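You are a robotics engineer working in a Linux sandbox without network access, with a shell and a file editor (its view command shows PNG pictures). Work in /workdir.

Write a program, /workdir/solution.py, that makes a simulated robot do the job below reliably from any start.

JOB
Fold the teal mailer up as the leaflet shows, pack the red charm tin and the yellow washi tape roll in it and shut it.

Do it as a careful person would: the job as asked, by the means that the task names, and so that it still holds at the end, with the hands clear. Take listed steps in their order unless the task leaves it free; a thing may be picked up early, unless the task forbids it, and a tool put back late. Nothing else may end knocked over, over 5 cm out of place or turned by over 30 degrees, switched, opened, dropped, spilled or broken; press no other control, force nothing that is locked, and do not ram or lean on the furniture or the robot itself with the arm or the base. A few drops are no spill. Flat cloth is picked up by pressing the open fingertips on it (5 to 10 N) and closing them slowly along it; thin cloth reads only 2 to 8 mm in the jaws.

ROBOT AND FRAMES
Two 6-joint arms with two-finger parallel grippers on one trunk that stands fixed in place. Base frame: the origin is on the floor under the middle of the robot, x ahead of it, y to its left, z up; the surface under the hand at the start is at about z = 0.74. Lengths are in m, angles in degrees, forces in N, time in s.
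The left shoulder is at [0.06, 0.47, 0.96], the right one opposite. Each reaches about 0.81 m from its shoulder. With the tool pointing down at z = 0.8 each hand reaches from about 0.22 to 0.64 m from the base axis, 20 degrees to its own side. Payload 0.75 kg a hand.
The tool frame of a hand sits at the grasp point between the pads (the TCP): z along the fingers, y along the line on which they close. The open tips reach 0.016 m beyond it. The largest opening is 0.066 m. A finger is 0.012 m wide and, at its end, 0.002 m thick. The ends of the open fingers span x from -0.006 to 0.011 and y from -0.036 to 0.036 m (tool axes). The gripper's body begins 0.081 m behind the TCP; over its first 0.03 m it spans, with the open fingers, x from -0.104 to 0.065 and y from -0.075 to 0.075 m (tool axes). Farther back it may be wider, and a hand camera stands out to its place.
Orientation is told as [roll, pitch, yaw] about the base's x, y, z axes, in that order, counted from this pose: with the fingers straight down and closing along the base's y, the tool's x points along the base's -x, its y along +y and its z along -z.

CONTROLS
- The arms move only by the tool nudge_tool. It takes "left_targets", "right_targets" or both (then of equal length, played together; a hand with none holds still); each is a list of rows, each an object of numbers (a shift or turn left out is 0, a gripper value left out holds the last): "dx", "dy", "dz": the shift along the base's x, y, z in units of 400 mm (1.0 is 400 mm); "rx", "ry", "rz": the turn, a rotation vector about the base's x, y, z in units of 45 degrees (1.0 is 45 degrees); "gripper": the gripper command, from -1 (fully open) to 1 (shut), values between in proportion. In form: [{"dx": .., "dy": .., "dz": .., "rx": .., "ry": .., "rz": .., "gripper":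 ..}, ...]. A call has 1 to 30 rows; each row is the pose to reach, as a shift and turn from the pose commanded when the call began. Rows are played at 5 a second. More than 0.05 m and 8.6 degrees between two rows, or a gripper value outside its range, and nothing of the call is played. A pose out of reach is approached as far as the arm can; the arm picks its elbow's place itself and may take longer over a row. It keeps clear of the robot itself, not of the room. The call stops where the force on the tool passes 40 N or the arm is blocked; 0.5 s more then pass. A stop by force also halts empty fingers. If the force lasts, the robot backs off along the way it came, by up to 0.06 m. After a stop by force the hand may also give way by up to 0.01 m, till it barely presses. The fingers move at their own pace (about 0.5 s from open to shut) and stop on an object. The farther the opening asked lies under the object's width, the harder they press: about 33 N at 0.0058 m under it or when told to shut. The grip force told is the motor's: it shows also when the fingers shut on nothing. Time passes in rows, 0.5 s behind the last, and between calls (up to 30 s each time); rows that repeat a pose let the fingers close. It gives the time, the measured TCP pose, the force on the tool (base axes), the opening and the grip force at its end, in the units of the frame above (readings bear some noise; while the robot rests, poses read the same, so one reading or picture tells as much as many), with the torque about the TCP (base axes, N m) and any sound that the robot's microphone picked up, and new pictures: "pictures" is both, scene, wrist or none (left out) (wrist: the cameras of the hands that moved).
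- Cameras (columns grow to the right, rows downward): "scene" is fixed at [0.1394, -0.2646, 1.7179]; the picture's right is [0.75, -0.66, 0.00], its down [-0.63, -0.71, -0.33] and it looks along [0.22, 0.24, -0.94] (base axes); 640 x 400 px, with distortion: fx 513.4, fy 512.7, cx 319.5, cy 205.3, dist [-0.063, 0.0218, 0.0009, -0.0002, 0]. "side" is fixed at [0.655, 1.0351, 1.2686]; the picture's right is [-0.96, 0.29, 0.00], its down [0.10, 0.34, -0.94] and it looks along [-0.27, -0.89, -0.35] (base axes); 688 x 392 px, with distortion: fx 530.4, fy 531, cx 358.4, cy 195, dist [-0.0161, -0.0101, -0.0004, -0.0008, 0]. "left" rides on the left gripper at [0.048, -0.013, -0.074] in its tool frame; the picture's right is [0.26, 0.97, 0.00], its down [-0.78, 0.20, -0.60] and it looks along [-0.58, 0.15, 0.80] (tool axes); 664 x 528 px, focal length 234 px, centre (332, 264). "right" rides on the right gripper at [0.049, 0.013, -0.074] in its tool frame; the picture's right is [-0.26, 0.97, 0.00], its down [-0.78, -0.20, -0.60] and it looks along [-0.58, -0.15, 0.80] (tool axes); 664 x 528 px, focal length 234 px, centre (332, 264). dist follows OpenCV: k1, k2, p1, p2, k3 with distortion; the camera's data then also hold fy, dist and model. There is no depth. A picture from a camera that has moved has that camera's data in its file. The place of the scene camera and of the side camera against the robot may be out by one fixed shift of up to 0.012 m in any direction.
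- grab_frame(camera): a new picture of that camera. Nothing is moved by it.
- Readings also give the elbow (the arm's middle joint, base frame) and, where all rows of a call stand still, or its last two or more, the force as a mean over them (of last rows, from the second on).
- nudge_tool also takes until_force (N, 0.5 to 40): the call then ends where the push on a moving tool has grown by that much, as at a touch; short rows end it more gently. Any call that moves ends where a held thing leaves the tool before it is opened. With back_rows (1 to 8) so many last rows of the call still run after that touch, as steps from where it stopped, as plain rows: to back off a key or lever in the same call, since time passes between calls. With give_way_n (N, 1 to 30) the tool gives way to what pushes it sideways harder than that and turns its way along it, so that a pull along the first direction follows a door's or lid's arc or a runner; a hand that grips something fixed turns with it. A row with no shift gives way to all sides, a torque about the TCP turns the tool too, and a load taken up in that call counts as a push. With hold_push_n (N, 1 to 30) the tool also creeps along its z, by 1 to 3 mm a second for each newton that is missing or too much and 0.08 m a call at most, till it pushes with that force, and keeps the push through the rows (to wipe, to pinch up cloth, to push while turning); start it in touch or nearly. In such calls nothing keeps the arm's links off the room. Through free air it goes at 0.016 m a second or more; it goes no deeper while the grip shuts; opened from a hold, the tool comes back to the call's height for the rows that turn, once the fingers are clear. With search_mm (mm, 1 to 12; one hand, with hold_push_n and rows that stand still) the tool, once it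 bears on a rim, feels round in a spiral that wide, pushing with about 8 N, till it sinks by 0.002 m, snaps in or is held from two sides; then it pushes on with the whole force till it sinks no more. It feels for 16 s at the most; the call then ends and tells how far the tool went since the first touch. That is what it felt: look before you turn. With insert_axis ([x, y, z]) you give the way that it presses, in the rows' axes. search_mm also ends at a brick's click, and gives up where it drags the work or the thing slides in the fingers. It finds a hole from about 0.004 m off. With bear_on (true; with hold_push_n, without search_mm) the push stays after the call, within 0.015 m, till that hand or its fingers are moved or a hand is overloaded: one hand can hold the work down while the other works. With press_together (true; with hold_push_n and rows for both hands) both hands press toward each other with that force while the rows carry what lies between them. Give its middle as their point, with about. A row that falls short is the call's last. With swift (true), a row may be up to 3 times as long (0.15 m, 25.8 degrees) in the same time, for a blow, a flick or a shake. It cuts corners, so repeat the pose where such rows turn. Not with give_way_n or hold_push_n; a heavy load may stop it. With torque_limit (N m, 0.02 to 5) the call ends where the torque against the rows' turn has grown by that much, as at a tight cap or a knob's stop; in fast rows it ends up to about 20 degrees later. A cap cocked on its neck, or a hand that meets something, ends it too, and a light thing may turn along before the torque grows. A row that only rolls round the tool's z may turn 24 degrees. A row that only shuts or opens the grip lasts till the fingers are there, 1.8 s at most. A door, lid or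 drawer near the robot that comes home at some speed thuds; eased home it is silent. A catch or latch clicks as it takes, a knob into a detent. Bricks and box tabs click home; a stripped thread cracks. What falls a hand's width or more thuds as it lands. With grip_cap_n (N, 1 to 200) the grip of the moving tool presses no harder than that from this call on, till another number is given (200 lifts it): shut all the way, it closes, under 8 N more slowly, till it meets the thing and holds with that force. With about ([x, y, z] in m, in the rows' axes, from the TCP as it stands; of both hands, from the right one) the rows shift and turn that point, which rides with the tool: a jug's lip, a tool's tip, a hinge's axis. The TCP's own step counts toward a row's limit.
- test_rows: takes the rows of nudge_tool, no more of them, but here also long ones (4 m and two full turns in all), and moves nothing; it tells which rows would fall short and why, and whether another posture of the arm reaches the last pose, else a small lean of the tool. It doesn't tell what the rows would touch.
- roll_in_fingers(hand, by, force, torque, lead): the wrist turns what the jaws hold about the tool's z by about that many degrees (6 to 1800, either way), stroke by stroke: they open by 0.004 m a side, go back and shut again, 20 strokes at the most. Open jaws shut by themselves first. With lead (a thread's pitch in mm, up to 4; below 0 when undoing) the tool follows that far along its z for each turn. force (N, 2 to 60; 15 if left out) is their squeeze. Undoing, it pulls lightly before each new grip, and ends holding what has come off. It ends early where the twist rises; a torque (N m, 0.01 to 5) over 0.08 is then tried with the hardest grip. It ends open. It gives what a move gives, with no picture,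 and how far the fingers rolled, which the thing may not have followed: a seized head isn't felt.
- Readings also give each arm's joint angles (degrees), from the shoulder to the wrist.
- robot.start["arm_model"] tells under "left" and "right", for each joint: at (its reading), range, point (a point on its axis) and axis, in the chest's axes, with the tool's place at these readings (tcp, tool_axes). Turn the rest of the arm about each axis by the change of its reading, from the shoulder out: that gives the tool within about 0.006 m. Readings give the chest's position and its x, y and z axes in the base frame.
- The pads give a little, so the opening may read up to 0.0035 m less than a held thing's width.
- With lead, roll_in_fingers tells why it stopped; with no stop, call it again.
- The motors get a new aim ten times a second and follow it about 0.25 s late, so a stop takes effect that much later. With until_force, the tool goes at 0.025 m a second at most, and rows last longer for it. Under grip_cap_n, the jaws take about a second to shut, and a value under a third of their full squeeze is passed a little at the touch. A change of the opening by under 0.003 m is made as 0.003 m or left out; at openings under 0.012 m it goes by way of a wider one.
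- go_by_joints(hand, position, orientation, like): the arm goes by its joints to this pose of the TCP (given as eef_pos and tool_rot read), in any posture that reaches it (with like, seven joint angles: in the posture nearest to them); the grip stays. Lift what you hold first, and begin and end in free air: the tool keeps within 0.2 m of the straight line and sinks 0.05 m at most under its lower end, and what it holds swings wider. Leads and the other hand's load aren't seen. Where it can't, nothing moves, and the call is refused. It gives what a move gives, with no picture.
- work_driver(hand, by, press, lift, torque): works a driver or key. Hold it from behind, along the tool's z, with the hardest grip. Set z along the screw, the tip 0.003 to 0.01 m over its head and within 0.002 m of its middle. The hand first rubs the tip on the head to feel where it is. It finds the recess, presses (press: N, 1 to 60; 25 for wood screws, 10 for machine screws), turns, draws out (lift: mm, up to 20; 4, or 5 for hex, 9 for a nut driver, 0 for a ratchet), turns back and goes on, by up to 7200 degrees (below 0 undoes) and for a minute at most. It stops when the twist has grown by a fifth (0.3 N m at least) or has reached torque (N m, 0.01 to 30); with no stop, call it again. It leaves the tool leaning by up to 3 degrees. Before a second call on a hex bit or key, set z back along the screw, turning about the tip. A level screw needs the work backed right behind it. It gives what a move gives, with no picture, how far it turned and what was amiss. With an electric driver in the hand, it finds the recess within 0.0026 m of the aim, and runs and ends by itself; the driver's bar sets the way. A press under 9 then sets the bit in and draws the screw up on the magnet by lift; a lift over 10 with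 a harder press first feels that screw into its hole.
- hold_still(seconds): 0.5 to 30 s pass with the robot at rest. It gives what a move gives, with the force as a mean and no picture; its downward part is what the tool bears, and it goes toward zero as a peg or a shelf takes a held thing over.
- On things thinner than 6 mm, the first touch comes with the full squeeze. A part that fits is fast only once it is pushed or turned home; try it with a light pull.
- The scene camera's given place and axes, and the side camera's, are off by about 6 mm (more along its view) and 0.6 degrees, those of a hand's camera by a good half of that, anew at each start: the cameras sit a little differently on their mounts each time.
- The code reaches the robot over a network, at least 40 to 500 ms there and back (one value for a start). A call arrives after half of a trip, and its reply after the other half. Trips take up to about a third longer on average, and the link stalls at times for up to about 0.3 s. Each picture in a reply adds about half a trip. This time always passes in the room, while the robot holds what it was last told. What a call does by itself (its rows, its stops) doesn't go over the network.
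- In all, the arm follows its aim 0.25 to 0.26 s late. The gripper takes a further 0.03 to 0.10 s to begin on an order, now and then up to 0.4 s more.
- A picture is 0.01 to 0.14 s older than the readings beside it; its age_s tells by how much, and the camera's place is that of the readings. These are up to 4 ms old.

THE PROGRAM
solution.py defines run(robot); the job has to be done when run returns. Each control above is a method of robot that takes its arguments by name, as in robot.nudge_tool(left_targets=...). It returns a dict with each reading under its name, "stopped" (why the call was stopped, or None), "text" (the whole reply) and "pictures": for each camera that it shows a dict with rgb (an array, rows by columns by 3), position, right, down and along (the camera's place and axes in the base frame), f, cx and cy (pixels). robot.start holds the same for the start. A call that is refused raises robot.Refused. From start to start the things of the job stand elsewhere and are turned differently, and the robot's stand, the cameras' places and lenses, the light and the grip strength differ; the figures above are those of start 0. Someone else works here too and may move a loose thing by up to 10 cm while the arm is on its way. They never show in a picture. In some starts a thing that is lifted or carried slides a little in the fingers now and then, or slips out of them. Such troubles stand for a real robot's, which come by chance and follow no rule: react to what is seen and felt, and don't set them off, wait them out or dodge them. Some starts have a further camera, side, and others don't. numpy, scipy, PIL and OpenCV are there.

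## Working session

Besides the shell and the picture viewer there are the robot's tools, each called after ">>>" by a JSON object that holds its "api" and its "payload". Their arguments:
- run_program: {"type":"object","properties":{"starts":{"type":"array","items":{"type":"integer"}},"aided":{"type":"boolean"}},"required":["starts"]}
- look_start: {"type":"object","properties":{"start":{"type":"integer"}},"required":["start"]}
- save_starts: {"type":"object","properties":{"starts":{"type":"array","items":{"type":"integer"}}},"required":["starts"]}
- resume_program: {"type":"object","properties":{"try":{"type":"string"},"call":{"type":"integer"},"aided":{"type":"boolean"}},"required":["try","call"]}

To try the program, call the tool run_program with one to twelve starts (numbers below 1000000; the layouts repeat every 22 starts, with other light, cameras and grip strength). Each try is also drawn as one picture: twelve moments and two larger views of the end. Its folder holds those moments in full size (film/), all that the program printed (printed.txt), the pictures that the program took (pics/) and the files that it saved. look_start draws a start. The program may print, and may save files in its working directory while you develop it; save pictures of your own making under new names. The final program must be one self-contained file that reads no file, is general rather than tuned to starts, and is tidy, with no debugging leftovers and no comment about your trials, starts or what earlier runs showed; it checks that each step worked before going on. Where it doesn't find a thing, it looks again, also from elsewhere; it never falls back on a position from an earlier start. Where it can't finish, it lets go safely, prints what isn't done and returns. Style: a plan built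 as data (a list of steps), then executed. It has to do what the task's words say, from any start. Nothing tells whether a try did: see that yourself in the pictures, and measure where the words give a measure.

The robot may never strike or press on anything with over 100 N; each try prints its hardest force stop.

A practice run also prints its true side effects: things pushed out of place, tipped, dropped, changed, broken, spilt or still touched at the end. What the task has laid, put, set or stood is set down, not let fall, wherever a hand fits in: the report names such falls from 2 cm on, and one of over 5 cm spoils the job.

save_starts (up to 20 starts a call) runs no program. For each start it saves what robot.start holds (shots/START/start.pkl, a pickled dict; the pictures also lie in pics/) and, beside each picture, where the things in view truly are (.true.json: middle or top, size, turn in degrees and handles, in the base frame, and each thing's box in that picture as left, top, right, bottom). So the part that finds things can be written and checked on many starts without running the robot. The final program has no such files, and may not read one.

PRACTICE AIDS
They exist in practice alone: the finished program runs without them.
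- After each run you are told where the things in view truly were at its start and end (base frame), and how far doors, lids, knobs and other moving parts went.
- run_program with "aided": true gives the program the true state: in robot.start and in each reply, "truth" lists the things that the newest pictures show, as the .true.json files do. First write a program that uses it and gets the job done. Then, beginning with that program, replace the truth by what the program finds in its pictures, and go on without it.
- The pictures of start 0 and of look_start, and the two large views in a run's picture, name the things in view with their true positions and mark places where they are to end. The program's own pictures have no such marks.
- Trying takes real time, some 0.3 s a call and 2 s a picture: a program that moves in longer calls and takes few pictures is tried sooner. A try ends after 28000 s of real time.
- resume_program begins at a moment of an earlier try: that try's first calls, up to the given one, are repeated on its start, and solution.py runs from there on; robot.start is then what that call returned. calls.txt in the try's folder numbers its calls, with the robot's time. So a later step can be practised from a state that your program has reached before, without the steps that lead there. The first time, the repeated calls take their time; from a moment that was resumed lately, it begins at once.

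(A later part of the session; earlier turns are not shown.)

View /workdir/v/a.png

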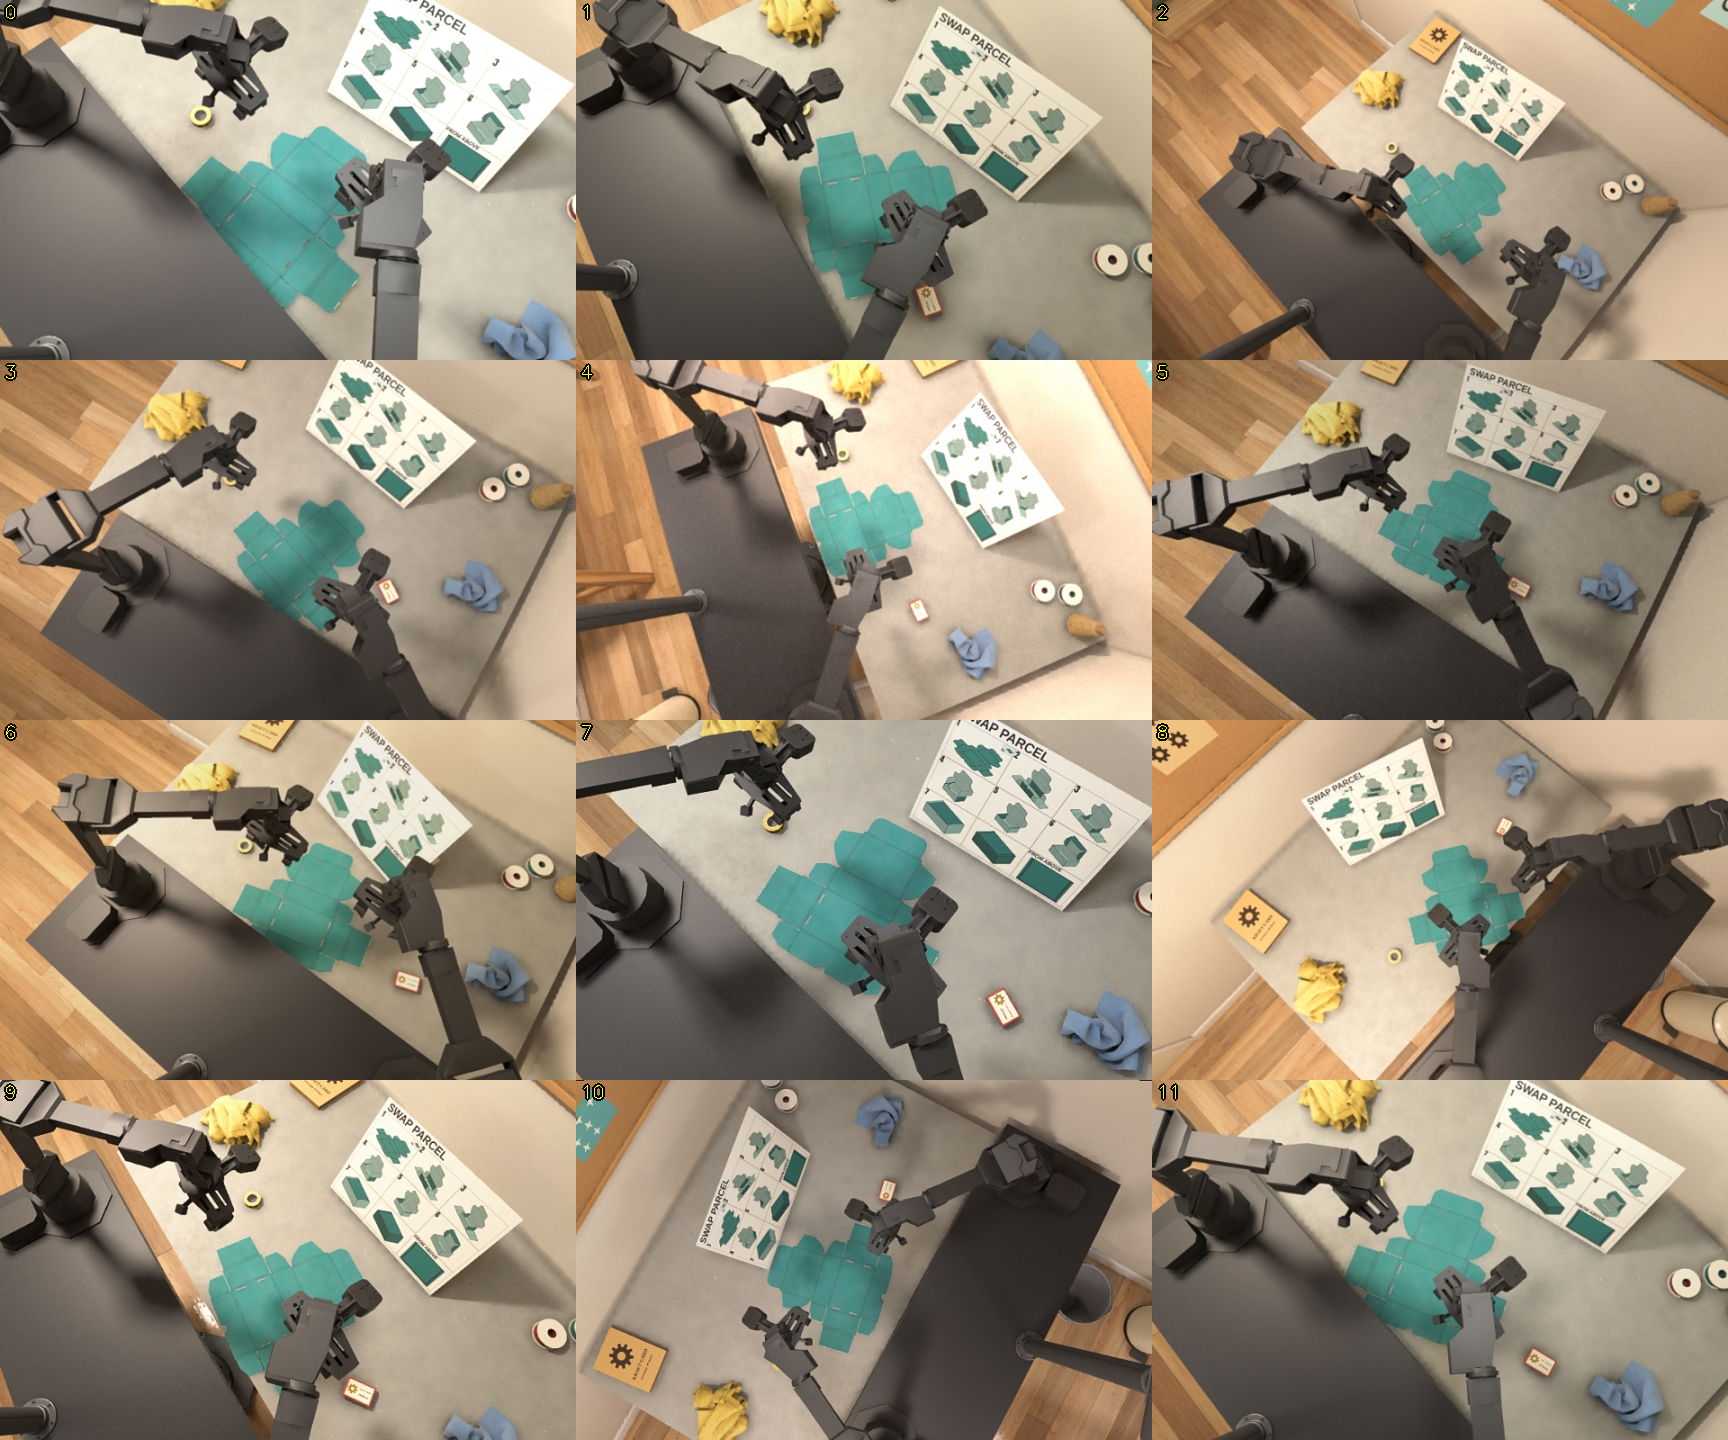

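View /workdir/v/b.png

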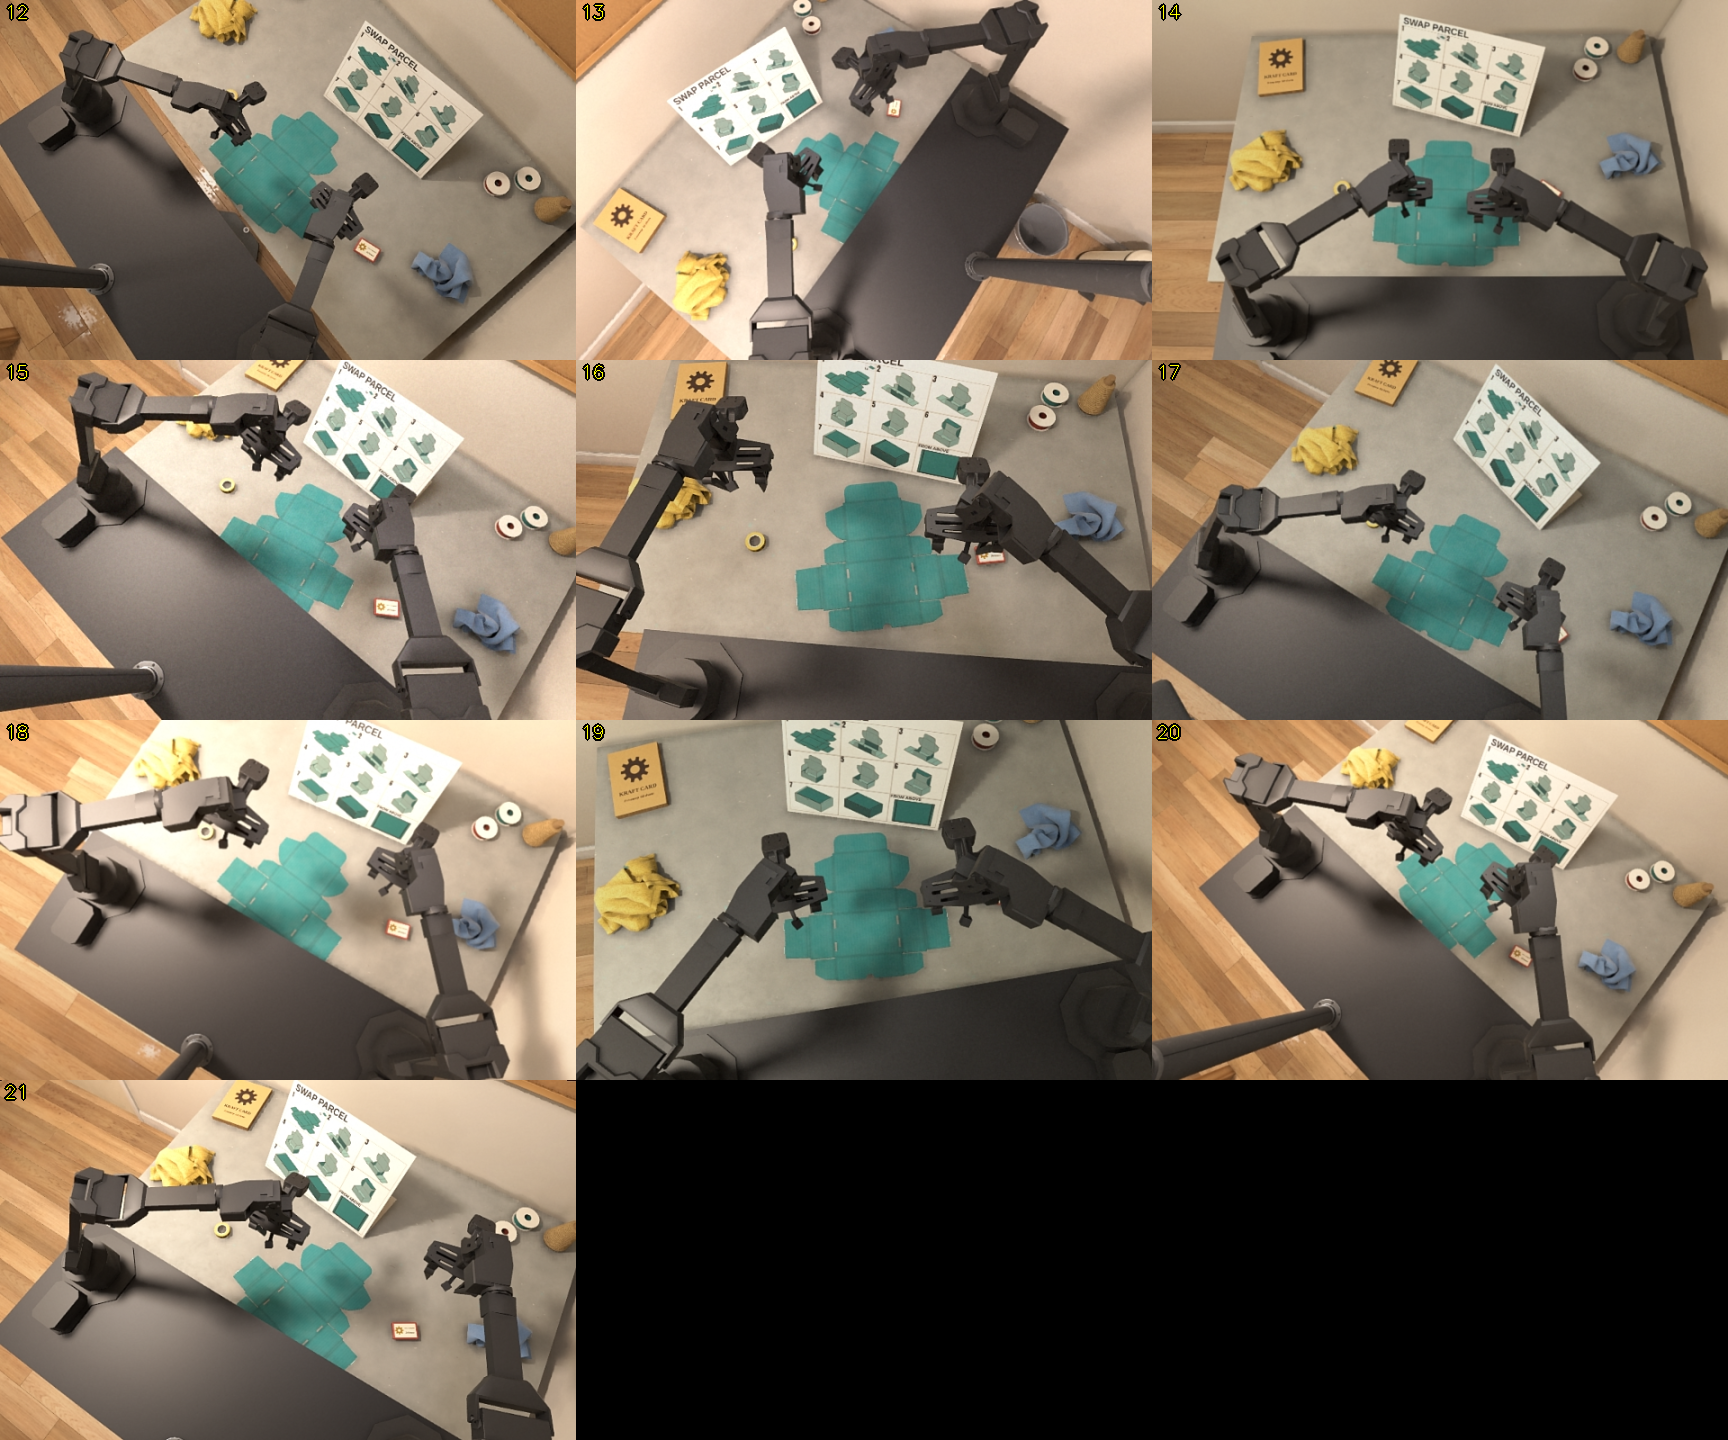

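```bash
cd /workdir; cat > geo.py <<'E'
import json,glob,numpy as np,collections
acc=collections.defaultdict(lambda: collections.defaultdict(list))
for i in range(22):
    T={}
    for f in glob.glob(f'shots/{i}/pics/*.true.json'):
        for t in json.load(open(f))['things']: T[t['name']]=t
    m=T['teal mailer']; c=np.array(m['centre'])
    a=np.array(T['teal mailer left inner wall']['centre'])-np.array(T['teal mailer right inner wall']['centre']) if 'teal mailer left inner wall' in T and 'teal mailer right inner wall' in T else None
    if a is None: continue
    v=a/np.linalg.norm(a); u=np.array([v[1],-v[0],0]); R=np.array([u,v,[0,0,1]])
    for n,t in T.items():
        if 'mailer' not in n: continue
        for k in ('centre','pivot','top'):
            if k in t: acc[n][k].append(R@(np.array(t[k])-c))
        if 'handles' in t: acc[n]['h'].append(R@(np.array(t['handles'][0])-c))
        if 'axis' in t: acc[n]['axis'].append(R@np.array(t['axis'])/1000); acc[n]['so'].append(np.array(t['shut_open']+[t['now']])/1000)
for n,d in sorted(acc.items()):
    print(n,{k:np.round(np.mean(v,0)*1000,1).tolist() for k,v in d.items()})
E
python3 geo.py
python3 -c "
import cv2
im=cv2.imread('shots/7/pics/000_scene.png')[0:220,360:640]
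cv2.imwrite('v/a.png',cv2.resize(im,None,fx=5,fy=5,interpolation=cv2.INTER_CUBIC))
im=cv2.imread('shots/16/pics/000_scene.png')[120:320,230:450]
cv2.imwrite('v/b.png',cv2.resize(im,None,fx=5,fy=5,interpolation=cv2.INTER_CUBIC))
"
```

```text
teal mailer {'centre': [0.0, 0.0, 0.0]}
teal mailer back wall {'centre': [86.1, -0.2, 0.0], 'pivot': [56.5, -0.2, 0.0], 'axis': [0.0, -1.0, 0.0], 'so': [90.0, 0.0, 0.0]}
teal mailer front wall {'centre': [-85.6, 0.1, 0.0], 'pivot': [-56.6, -0.0, 0.0], 'axis': [-0.0, 1.0, 0.0], 'so': [90.0, 0.0, 0.0]}
teal mailer inside {'top': [4.0, -0.1, 2.0]}
teal mailer left back ear {'centre': [84.6, 109.7, 0.0], 'pivot': [86.8, 84.8, 0.0], 'h': [80.8, 129.4, 0.0], 'axis': [1.0, 0.0, 0.0], 'so': [90.0, 0.0, 0.0]}
teal mailer left front ear {'centre': [-84.7, 109.8, 0.0], 'pivot': [-86.9, 84.8, 0.0], 'h': [-80.8, 129.1, 0.0], 'axis': [1.0, 0.0, 0.0], 'so': [90.0, 0.0, 0.0]}
teal mailer left inner wall {'centre': [-0.0, 182.9, 0.0], 'pivot': [-0.0, 153.9, 0.0], 'h': [-0.0, 204.2, 0.0], 'axis': [1.0, 0.0, 0.0], 'so': [90.0, 0.0, 0.0]}
teal mailer left lid wing {'centre': [171.3, 98.5, 0.0], 'pivot': [168.7, 76.8, 0.0], 'h': [182.9, 118.9, 0.0], 'axis': [1.0, 0.0, 0.0], 'so': [90.0, 0.0, 0.0]}
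teal mailer left outer wall {'centre': [0.0, 117.7, 0.0], 'pivot': [-0.0, 88.2, 0.0], 'axis': [1.0, 0.0, 0.0], 'so': [90.0, 0.0, 0.0]}
teal mailer left wall top {'centre': [-0.0, 150.7, 0.0], 'pivot': [-0.1, 147.2, 0.0], 'axis': [1.0, 0.0, 0.0], 'so': [90.0, 0.0, 0.0]}
teal mailer lid {'centre': [170.5, -0.4, 0.0], 'pivot': [115.5, -0.4, 0.0], 'axis': [-0.0, -1.0, 0.0], 'so': [90.0, 0.0, 0.0]}
teal mailer right back ear {'centre': [84.7, -109.9, 0.0], 'pivot': [86.7, -85.0, 0.0], 'h': [80.8, -129.5, 0.0], 'axis': [-1.0, -0.0, 0.0], 'so': [90.0, 0.0, 0.0]}
teal mailer right front ear {'centre': [-84.7, -109.9, 0.0], 'pivot': [-86.8, -84.9, 0.0], 'h': [-80.8, -129.4, 0.0], 'axis': [-1.0, -0.0, 0.0], 'so': [90.0, 0.0, 0.0]}
teal mailer right inner wall {'centre': [-0.0, -183.2, 0.0], 'pivot': [0.0, -154.3, 0.0], 'h': [-0.0, -204.5, 0.0], 'axis': [-1.0, -0.0, 0.0], 'so': [90.0, 0.0, 0.0]}
teal mailer right lid wing {'centre': [171.3, -98.5, 0.0], 'pivot': [168.9, -77.1, 0.0], 'h': [183.0, -119.1, 0.0], 'axis': [-1.0, -0.0, 0.0], 'so': [90.0, 0.0, 0.0]}
teal mailer right outer wall {'centre': [0.1, -118.2, 0.0], 'pivot': [0.0, -88.4, 0.0], 'axis': [-1.0, -0.0, 0.0], 'so': [90.0, 0.0, 0.0]}
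teal mailer right wall top {'centre': [-0.1, -151.0, 0.0], 'pivot': [0.1, -147.4, 0.0], 'axis': [-1.0, -0.0, 0.0], 'so': [90.0, 0.0, 0.0]}
teal mailer tuck flap {'centre': [251.6, -1.0, 0.0], 'pivot': [225.3, -0.7, 0.0], 'h': [269.7, -0.5, 0.0], 'axis': [-0.0, -1.0, 0.0], 'so': [90.0, 0.0, 0.0]}
```

View /workdir/v/a.png

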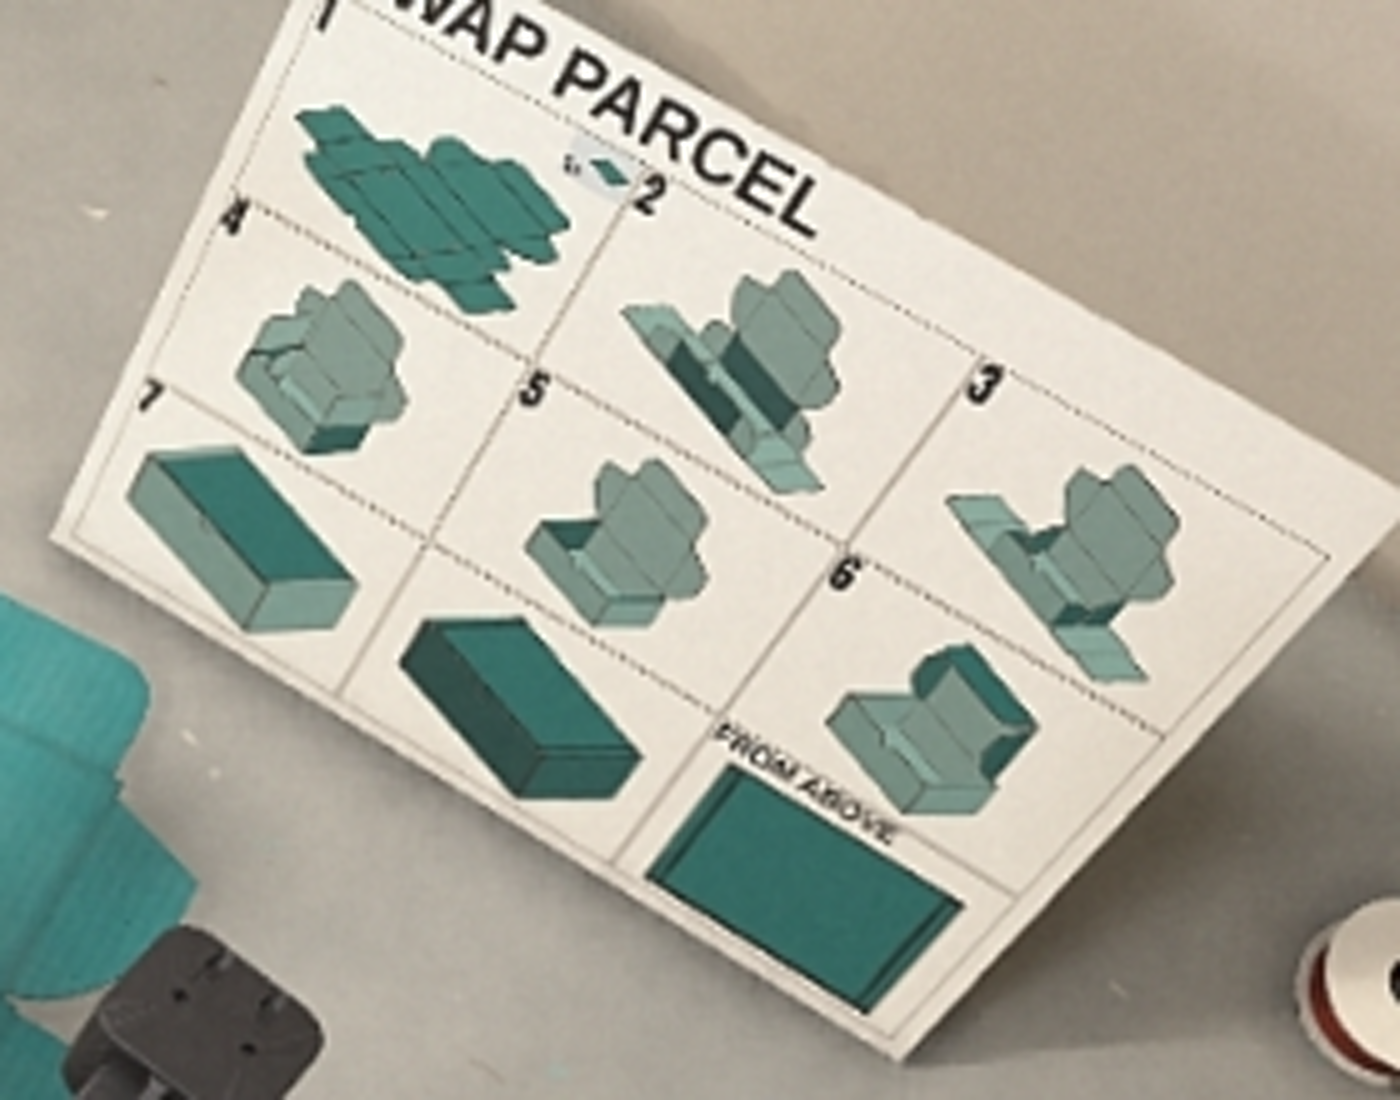

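View /workdir/v/b.png

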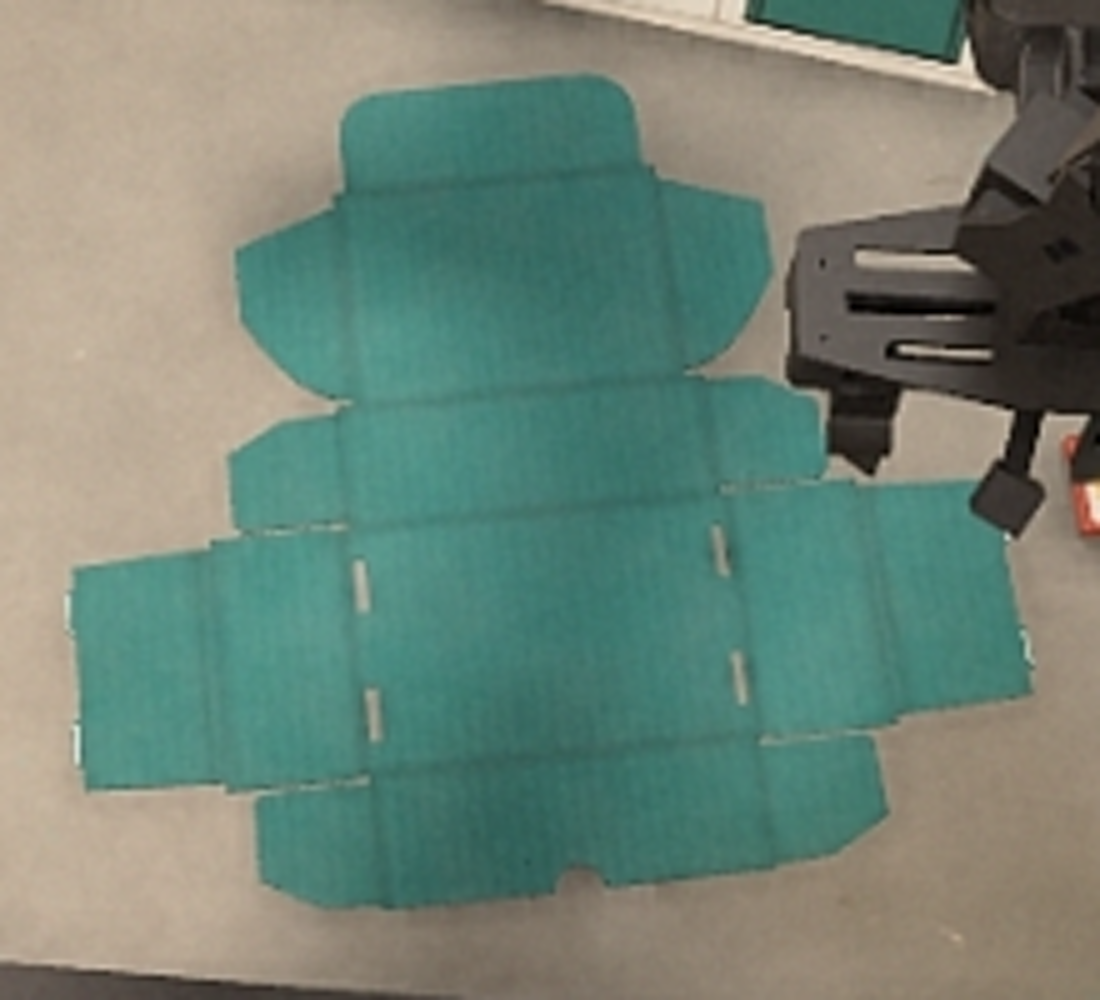

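```bash
cd /workdir; cat > lib0.py <<'E'
import numpy as np, cv2, pickle, time, os
from scipy.spatial.transform import Rotation as Rot, Slerp
np.set_printoptions(precision=4, suppress=True, linewidth=200)
R0=np.diag([-1.,1.,-1.])
def rpy2R(r): return Rot.from_euler('xyz',r,degrees=True).as_matrix()@R0
def rot(ax,deg): 
    ax=np.asarray(ax,float); return Rot.from_rotvec(ax/np.linalg.norm(ax)*np.radians(deg)).as_matrix()
SIDES=('left','right')
class Bot:
    def __init__(s,robot):
        s.r=robot; s.last=robot.start
        s.cmd={h:(np.array(s.last[h+'_eef_pos']),rpy2R(s.last[h+'_tool_rot'])) for h in SIDES}
        s.truth={}; s.note(s.last)
    def note(s,rep):
        s.last=rep
        for t in rep.get('truth',[]) or []:
            s.truth[t['name']]=t
    def pos(s,h): return np.array(s.last[h+'_eef_pos'])
    def R(s,h): return rpy2R(s.last[h+'_tool_rot'])
    def rows(s,h,path):
        p0,Ra=s.cmd[h]; out=[]
        for p,R,g in path:
            d=(p-p0)/0.4; r=Rot.from_matrix(R@Ra.T).as_rotvec(degrees=True)/45
            row=dict(dx=d[0],dy=d[1],dz=d[2],rx=r[0],ry=r[1],rz=r[2])
            if g is not None: row['gripper']=g
            out.append({k:float(v) for k,v in row.items()})
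        return out
    def line(s,h,p,R,n,g=None):
        p0,Ra=s.cmd[h]; rv=Rot.from_matrix(R@Ra.T).as_rotvec()
        return [(p0+(p-p0)*k/n,Rot.from_rotvec(rv*k/n).as_matrix()@Ra,g) for k in range(1,n+1)]
    def play(s,paths,**kw):
        n=max(len(p) for p in paths.values())
        paths={h:p+[p[-1]]*(n-len(p)) for h,p in paths.items()}
        for i in range(0,n,30):
            k2=dict(kw)
            if i+30<n: k2.pop('pictures',None)
            rep=s.r.nudge_tool(**{h+'_targets':s.rows(h,p[i:i+30]) for h,p in paths.items()},**k2)
            s.note(rep)
            for h,p in paths.items():
                q=p[i:i+30][-1]; s.cmd[h]=(q[0],q[1])
            if rep['stopped']:
                print('STOPPED',rep['stopped'])
                for h in paths: s.cmd[h]=(s.pos(h),s.R(h))
                break
        return rep
    def go(s,step=0.03,astep=7,**kw):
        tg={h:kw.pop(h) for h in SIDES if h in kw}
        n=1
        for h,t in tg.items():
            p0,Ra=s.cmd[h]
            n=max(n,int(np.ceil(np.linalg.norm(t[0]-p0)/step)),int(np.ceil(np.degrees(Rot.from_matrix(t[1]@Ra.T).magnitude())/astep)))
        return s.play({h:s.line(h,np.array(t[0],float),t[1],n,t[2] if len(t)>2 else None) for h,t in tg.items()},**kw)
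E
cat > e1.py <<'E'
def run(robot):
    b=Bot(robot)
    print(robot.start.keys()); print(str(robot.start.get('truth'))[:600])
    r=b.go(left=(np.array([0.30,0.30,0.95]),R0),right=(np.array([0.30,-0.30,0.95]),R0),pictures='scene')
    print(r['text']); print(r.keys())
    r=b.go(right=(np.array([0.50,0.04,0.90]),rot([0,1,0],-30)@R0),pictures='wrist')
    print(r['text'])
    r=b.go(right=(np.array([0.40,0.09,0.90]),rot([0,1,0],25)@R0),pictures='wrist')
    print(r['text'])
    r=b.go(right=(np.array([0.35,0.0,0.90]),rot([0,0,1],90)@R0,1),left=(np.array([0.35,0.13,0.82]),R0,1),pictures='both')
    print(r['text'])
    r=robot.test_rows(right_targets=[dict(dx=2.)])
    print(r)
    r=b.go(left=(np.array([0.35,0.13,0.72]),R0),until_force=8,pictures='both')
    print(r['text'])
    r=robot.hold_still(seconds=1); print(r['text'])
    r=robot.nudge_tool(left_targets=[dict(dz=0.)]*3); print(r['text'])
    r=robot.nudge_tool(left_targets=[dict(dz=0.05)]*3); print(r['text'])
    r=robot.grab_frame(camera='side'); print(r.keys()); print(r['text'])
E
cat lib0.py e1.py > solution.py
```

```text
(no output)
```

>>> {"api": "run_program", "payload": {"starts": [16], "aided": true}}

```text
start 16: the program ran to its end; ended at 20 s after 10 calls; force stops 0; side effects: none; picture: runs/003_start16/film.png
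truly, at the start (base frame, m): teal mailer middle [0.349, 0.088, 0.741], turned -80.0 degrees; red charm tin middle [0.438, -0.181, 0.749], turned -80.0 degrees; teal mailer inside top [0.353, 0.089, 0.743], turned -80.0 degrees; yellow washi tape roll middle [0.427, 0.418, 0.748], turned -81.0 degrees; teal mailer right outer wall middle [0.37, -0.028, 0.741], turned to -0.0 degrees (shut 90.0, open 0.0); teal mailer right wall top middle [0.376, -0.061, 0.741], turned to 0.0 degrees (shut 90.0, open 0.0); teal mailer right inner wall middle [0.382, -0.092, 0.741], turned to 0.0 degrees (shut 90.0, open 0.0); teal mailer right front ear middle [0.285, -0.035, 0.741], turned to -0.0 degrees (shut 90.0, open 0.0); teal mailer right back ear middle [0.452, -0.005, 0.741], turned to 0.0 degrees (shut 90.0, open 0.0); teal mailer front wall middle [0.265, 0.073, 0.741], turned to 0.0 degrees (shut 90.0, open 0.0); teal mailer left lid wing middle [0.5, 0.215, 0.741], turned to 0.0 degrees (shut 90.0, open 0.0); teal mailer left back ear middle [0.413, 0.211, 0.741], turned to 0.0 degrees (shut 90.0, open 0.0); teal mailer left inner wall middle [0.317, 0.268, 0.741], turned to 0.0 degrees (shut 90.0, open 0.0); teal mailer back wall middle [0.434, 0.103, 0.741], turned to -0.0 degrees (shut 90.0, open 0.0); teal mailer left wall top middle [0.322, 0.236, 0.741], turned to 0.0 degrees (shut 90.0, open 0.0); teal mailer right lid wing middle [0.535, 0.021, 0.741], turned to 0.0 degrees (shut 90.0, open 0.0)
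truly, at the end (base frame, m): teal mailer middle [0.349, 0.088, 0.741], turned -80.0 degrees; red charm tin middle [0.438, -0.181, 0.749], turned -80.0 degrees; teal mailer inside top [0.353, 0.089, 0.743], turned -80.0 degrees; yellow washi tape roll middle [0.427, 0.418, 0.748], turned -81.0 degrees; teal mailer left outer wall middle [0.328, 0.205, 0.742], turned to 0.0 degrees (shut 90.0, open 0.0); teal mailer back wall middle [0.434, 0.104, 0.741], turned to -0.0 degrees (shut 90.0, open 0.0); teal mailer left back ear middle [0.413, 0.211, 0.742], turned to 0.0 degrees (shut 90.0, open 0.0); teal mailer left wall top middle [0.322, 0.237, 0.742], turned to -0.0 degrees (shut 90.0, open 0.0); teal mailer front wall middle [0.264, 0.073, 0.742], turned to 0.0 degrees (shut 90.0, open 0.0); teal mailer left front ear middle [0.246, 0.181, 0.742], turned to 0.0 degrees (shut 90.0, open 0.0); teal mailer left inner wall middle [0.316, 0.269, 0.742], turned to -0.0 degrees (shut 90.0, open 0.0); teal mailer right outer wall middle [0.37, -0.028, 0.742], turned to 0.0 degrees (shut 90.0, open 0.0); teal mailer lid middle [0.516, 0.119, 0.741], turned to 0.0 degrees (shut 90.0, open 0.0); teal mailer left lid wing middle [0.5, 0.216, 0.741], turned to 0.0 degrees (shut 90.0, open 0.0); teal mailer right back ear middle [0.452, -0.005, 0.741], turned to 0.0 degrees (shut 90.0, open 0.0); teal mailer right inner wall middle [0.381, -0.092, 0.742], turned to -0.0 degrees (shut 90.0, open 0.0)
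truly, parts that move: teal mailer right outer wall turns from 90 (shut) to 0 (open) degrees: -0 at the start, -0 to -0 on the way, 0 at the end; teal mailer right wall top turns from 90 (shut) to 0 (open) degrees: 0 at the start, 0 to 0 on the way, 0 at the end; teal mailer right inner wall turns from 90 (shut) to 0 (open) degrees: 0 at the start, 0 to 0 on the way, -0 at the end; teal mailer right front ear turns from 90 (shut) to 0 (open) degrees: -0 at the start, -0 to -0 on the way, -0 at the end; teal mailer right back ear turns from 90 (shut) to 0 (open) degrees: 0 at the start, 0 to 0 on the way, 0 at the end; teal mailer front wall turns from 90 (shut) to 0 (open) degrees: 0 at the start, 0 to 0 on the way, 0 at the end; teal mailer left lid wing turns from 90 (shut) to 0 (open) degrees: 0 at the start, 0 to 0 on the way, 0 at the end; teal mailer left back ear turns from 90 (shut) to 0 (open) degrees: 0 at the start, 0 to 0 on the way, 0 at the end
e, as far along as the tool got
clock: 17.6
left_eef_pos: [0.3488, 0.1324, 0.7578]
left_tool_rot: [0.4, -0.5, 0.1]
left_wrist_force: [-0.7, -0.5, -0.8]
left_mean force: [-0.06, 0.02, -0.41]
left_moment: [-0.17, -0.09, 0.07]
left_width: 0.0
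left_grasp_force: 25.7
left_joint angles: [49.7, 36.8, 0.0, 96.9, -0.8, 46.4, 50.3]
left_elbow: [0.207, 0.2969, 1.1649]
right_eef_pos: [0.4363, -0.0681, 0.903]
right_tool_rot: [3.0, -52.7, 88.6]
right_wrist_force: [-5.2, -1.5, -0.4]
right_mean force: [-4.68, -2.61, 0.07]
right_moment: [0.03, -0.09, -0.13]
right_width: 0.0
right_grasp_force: 23.6
right_joint angles: [32.4, 30.3, 0.0, 93.0, 67.3, 48.3, -102.0]
right_elbow: [0.2311, -0.3612, 1.189]
chest position: [0.0, 0.0002, 0.9599]
chest axes: [[1.0, 0.0, 0.0], [0.0, 1.0, 0.0], [0.0, 0.0, 1.0]]
clock: 18.9
left_eef_pos: [0.3488, 0.1325, 0.7578]
left_tool_rot: [0.5, -0.5, 0.1]
left_wrist_force: [-0.5, 0.6, -1.5]
left_mean force: [0.14, 0.29, -0.51]
left_moment: [-0.15, -0.08, 0.01]
left_width: 0.0
left_grasp_force: 25.4
left_joint angles: [49.7, 36.8, 0.0, 96.9, -0.8, 46.4, 50.3]
left_elbow: [0.207, 0.2969, 1.1649]
right_eef_pos: [0.4364, -0.068, 0.9032]
right_tool_rot: [3.0, -52.7, 88.6]
right_wrist_force: [-3.8, -2.3, 0.4]
right_mean force: [-4.03, -2.26, 0.07]
right_moment: [0.03, -0.08, -0.15]
right_width: 0.0
right_grasp_force: 23.6
right_joint angles: [32.4, 30.3, 0.0, 93.0, 67.3, 48.3, -102.0]
right_elbow: [0.2311, -0.3612, 1.189]
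left joints allow a turn about the tool's z of: [220.0, -120.0]
chest position: [0.0, 0.0002, 0.9599]
chest axes: [[1.0, 0.0, 0.0], [0.0, 1.0, 0.0], [0.0, 0.0, 1.0]]
clock: 20.2
left_eef_pos: [0.347, 0.1349, 0.7699]
left_tool_rot: [1.1, 0.0, 0.1]
left_wrist_force: [3.7, -4.6, -5.3]
left_mean force: [3.62, -4.21, -5.33]
left_moment: [-0.19, -0.1, 0.02]
left_width: 0.0
left_grasp_force: 25.8
left_joint angles: [49.7, 35.2, 0.0, 96.9, -0.9, 48.8, 50.4]
left_elbow: [0.2032, 0.301, 1.1712]
right_eef_pos: [0.4365, -0.0679, 0.9033]
right_tool_rot: [2.9, -52.7, 88.7]
right_wrist_force: [-4.6, -1.1, 0.2]
right_mean force: [-3.97, -2.14, 0.18]
right_moment: [0.01, -0.04, -0.11]
right_width: 0.0
right_grasp_force: 24.0
right_joint angles: [32.4, 30.3, 0.0, 93.0, 67.3, 48.3, -102.0]
right_elbow: [0.2311, -0.3612, 1.189]
left joints allow a turn about the tool's z of: [220.0, -120.0]
chest position: [0.0, 0.0002, 0.9599]
chest axes: [[1.0, 0.0, 0.0], [0.0, 1.0, 0.0], [0.0, 0.0, 1.0]]
dict_keys(['stopped', 'text', 'taken', 'truth', 'pictures'])
taken
```

```bash
cd /workdir; ls runs runs/003_start16 runs/003_start16/*/; cat runs/003_start16/calls.txt | cut -c1-200; grep -v -e elbow -e chest -e moment runs/003_start16/printed.txt | cut -c1-700 | head -100
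```

```text
runs:
003_start16

runs/003_start16:
calls.txt
film
film.png
pics
printed.txt
solution.py

runs/003_start16/film/:
00_0s.png
01_0s.png
02_3s.png
03_3s.png
04_8s.png
05_8s.png
06_11s.png
07_11s.png
08_16s.png
09_16s.png
10_20s.png
11_20s.png

runs/003_start16/pics/:
000_left.json
000_left.png
000_right.json
000_right.png
000_scene.json
000_scene.png
000_side.json
000_side.png
001_scene.json
001_scene.png
002_right.json
002_right.png
003_right.json
003_right.png
005_left.json
005_left.png
005_right.json
005_right.png
005_scene.json
005_scene.png
007_left.json
007_left.png
007_scene.json
007_scene.png
011_side.json
011_side.png
1 2.8 s nudge_tool
2 6.5 s nudge_tool
3 7.8 s nudge_tool
4 11.5 s nudge_tool
5 12.0 s test_rows
6 15.8 s nudge_tool
7 17.6 s hold_still
8 18.9 s nudge_tool
9 20.2 s nudge_tool
10 20.3 s grab_frame
[{'name': 'teal mailer', 'centre': [0.349, 0.088, 0.741], 'size': [0.176, 0.113, 0.003], 'yaw': -80.0, 'tilt': 0, 'foot_top_z': [0.74, 0.743]}, {'name': 'red charm tin', 'centre': [0.438, -0.181, 0.749], 'size': [0.072, 0.048, 0.018], 'yaw': -80.0, 'tilt': 0, 'foot_top_z': [0.74, 0.758]}, {'name': 'teal mailer inside', 'top': [0.353, 0.089, 0.743], 'size': [0.132, 0.086], 'yaw': -80.0}, {'name': 'yellow washi tape roll', 'centre': [0.427, 0.418, 0.748], 'size': [0.049, 0.049, 0.016], 'yaw': -81.0, 'tilt': 0, 'foot_top_z': [0.74, 0.756]}, {'name': 'teal mailer right outer wall', 'centre': [0.37
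clock: 2.8
left_eef_pos: [0.301, 0.3016, 0.9508]
left_tool_rot: [0.4, 0.1, -0.1]
left_wrist_force: [6.7, -3.7, 1.2]
left_width: 0.0659
left_grasp_force: 0.1
left_joint angles: [35.1, -7.8, 0.0, 120.4, -0.2, 67.8, 35.0]
right_eef_pos: [0.2994, -0.2994, 0.9563]
right_tool_rot: [0.3, 0.1, 0.2]
right_wrist_force: [4.8, 4.9, -0.2]
right_width: 0.0659
right_grasp_force: 0.1
right_joint angles: [35.2, -8.5, 0.0, 119.9, 0.3, 68.5, 34.9]
left joints allow a turn about the tool's z of: [210.0, -140.0]
right joints allow a turn about the tool's z of: [140.0, -210.0]
clock: 6.5
left_eef_pos: [0.3005, 0.302, 0.9506]
left_tool_rot: [0.4, 0.1, -0.1]
left_wrist_force: [5.4, -3.1, 0.4]
left_width: 0.0659
left_grasp_force: 0.0
left_joint angles: [35.1, -7.9, 0.0, 120.5, -0.3, 67.8, 35.1]
right_eef_pos: [0.489, 0.0231, 0.9016]
right_tool_rot: [0.3, -28.5, 0.3]
right_wrist_force: [-2.9, -3.4, 1.4]
right_width: 0.0659
right_grasp_force: 0.0
right_joint angles: [55.8, 66.5, 0.0, 13.3, -23.1, 83.4, 54.7]
right hand out of reach, approached as far as the arm can: row 14 (row 14: the arm is stretched; short by 0.018 m and 1.0 degrees)
right joints allow a turn about the tool's z of: [120.0, -230.0]
clock: 7.8
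left_eef_pos: [0.3004, 0.3019, 0.9504]
left_tool_rot: [0.4, 0.1, -0.1]
left_wrist_force: [4.1, -3.0, 0.2]
left_width: 0.0659
left_grasp_force: 0.1
left_joint angles: [35.1, -8.0, 0.0, 120.6, -0.3, 67.7, 35.1]
right_eef_pos: [0.4869, 0.0226, 0.9013]
right_tool_rot: [0.1, -27.8, 0.4]
right_wrist_force: [-2.0, -2.9, 2.5]
right_width: 0.0659
right_grasp_force: 0.0
right_joint angles: [55.8, 66.5, 0.0, 13.3, -22.6, 84.0, 54.5]
right hand out of reach, approached as far as the arm can: row 1 (row 1: the arm is stretched; short by 0.012 m and 6.0 degrees)
right joints allow a turn about the tool's z of: [120.0, -230.0]
clock: 11.5
left_eef_pos: [0.3468, 0.1358, 0.8214]
left_tool_rot: [0.6, -0.2, 0.1]
left_wrist_force: [-4.2, 5.4, 1.9]
left_width: 0.0
left_grasp_force: 25.9
left_joint angles: [49.6, 28.8, 0.0, 96.5, -0.7, 55.1, 50.1]
right_eef_pos: [0.4364, -0.0683, 0.9028]
right_tool_rot: [3.0, -52.7, 88.3]
right_wrist_force: [-7.0, -3.2, 0.5]
right_width: 0.0
right_grasp_force: 23.7
right_joint angles: [32.4, 30.2, 0.0, 93.3, 67.6, 48.0, -102.1]
left joints allow a turn about the tool's z of: [220.0, -120.0]
right joints allow a turn about the tool's z of: [270.0, -70.0]
{'stopped': None, 'text': 'right hand would fall short: row 1 (row 1: joint 2 at its end (1 is at the shoulder); short by 0.632 m and 0.0 degrees; no clear posture reaches the last pose from here)', 'right hand would fall short': 'row 1 (row 1: joint 2 at its end (1 is at the shoulder); short by 0.632 m and 0.0 degrees; no clear posture reaches the last pose from here)', 'truth': [{'name': 'teal mailer', 'centre': [0.349, 0.088, 0.741], 'size': [0.176, 0.113, 0.003], 'yaw': -80.0, 'tilt': 0, 'foot_top_z': [0.74, 0.743]}, {'name': 'red charm tin', 'centre': [0.438, -0.181, 0.749], 'size': [0.072, 0.048, 0.018],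 'yaw': -80.0, 'tilt': 0, 'foot_top_z': [0.74, 0.758]}, {'name': 'teal mailer insid
STOPPED stopped in row 4 (left hand): the force on the tool changed by as much as was asked; the commanded pose now lies on the row's line, as far along as the tool got
clock: 15.8
left_eef_pos: [0.3496, 0.1315, 0.7576]
left_tool_rot: [0.1, -0.7, 0.1]
left_wrist_force: [0.2, -0.6, 2.7]
left_width: 0.0
left_grasp_force: 25.5
left_joint angles: [49.7, 36.8, 0.0, 96.9, -0.8, 46.0, 50.3]
right_eef_pos: [0.4361, -0.0682, 0.9028]
right_tool_rot: [3.0, -52.7, 88.5]
right_wrist_force: [-4.8, -2.4, -0.7]
right_width: 0.0
right_grasp_force: 23.4
right_joint angles: [32.4, 30.3, 0.0, 93.1, 67.3, 48.3, -102.0]
left joints allow a turn about the tool's z of: [220.0, -120.0]
stopped in row 4 (left hand): the force on the tool changed by as much as was asked; the commanded pose now lies on the row's line, as far along as the tool got
clock: 17.6
left_eef_pos: [0.3488, 0.1324, 0.7578]
left_tool_rot: [0.4, -0.5, 0.1]
left_wrist_force: [-0.7, -0.5, -0.8]
left_mean force: [-0.06, 0.02, -0.41]
left_width: 0.0
left_grasp_force: 25.7
left_joint angles: [49.7, 36.8, 0.0, 96.9, -0.8, 46.4, 50.3]
right_eef_pos: [0.4363, -0.0681, 0.903]
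right_tool_rot: [3.0, -52.7, 88.6]
right_wrist_force: [-5.2, -1.5, -0.4]
right_mean force: [-4.68, -2.61, 0.07]
right_width: 0.0
right_grasp_force: 23.6
right_joint angles: [32.4, 30.3, 0.0, 93.0, 67.3, 48.3, -102.0]
clock: 18.9
left_eef_pos: [0.3488, 0.1325, 0.7578]
left_tool_rot: [0.5, -0.5, 0.1]
left_wrist_force: [-0.5, 0.6, -1.5]
left_mean force: [0.14, 0.29, -0.51]
left_width: 0.0
left_grasp_force: 25.4
```

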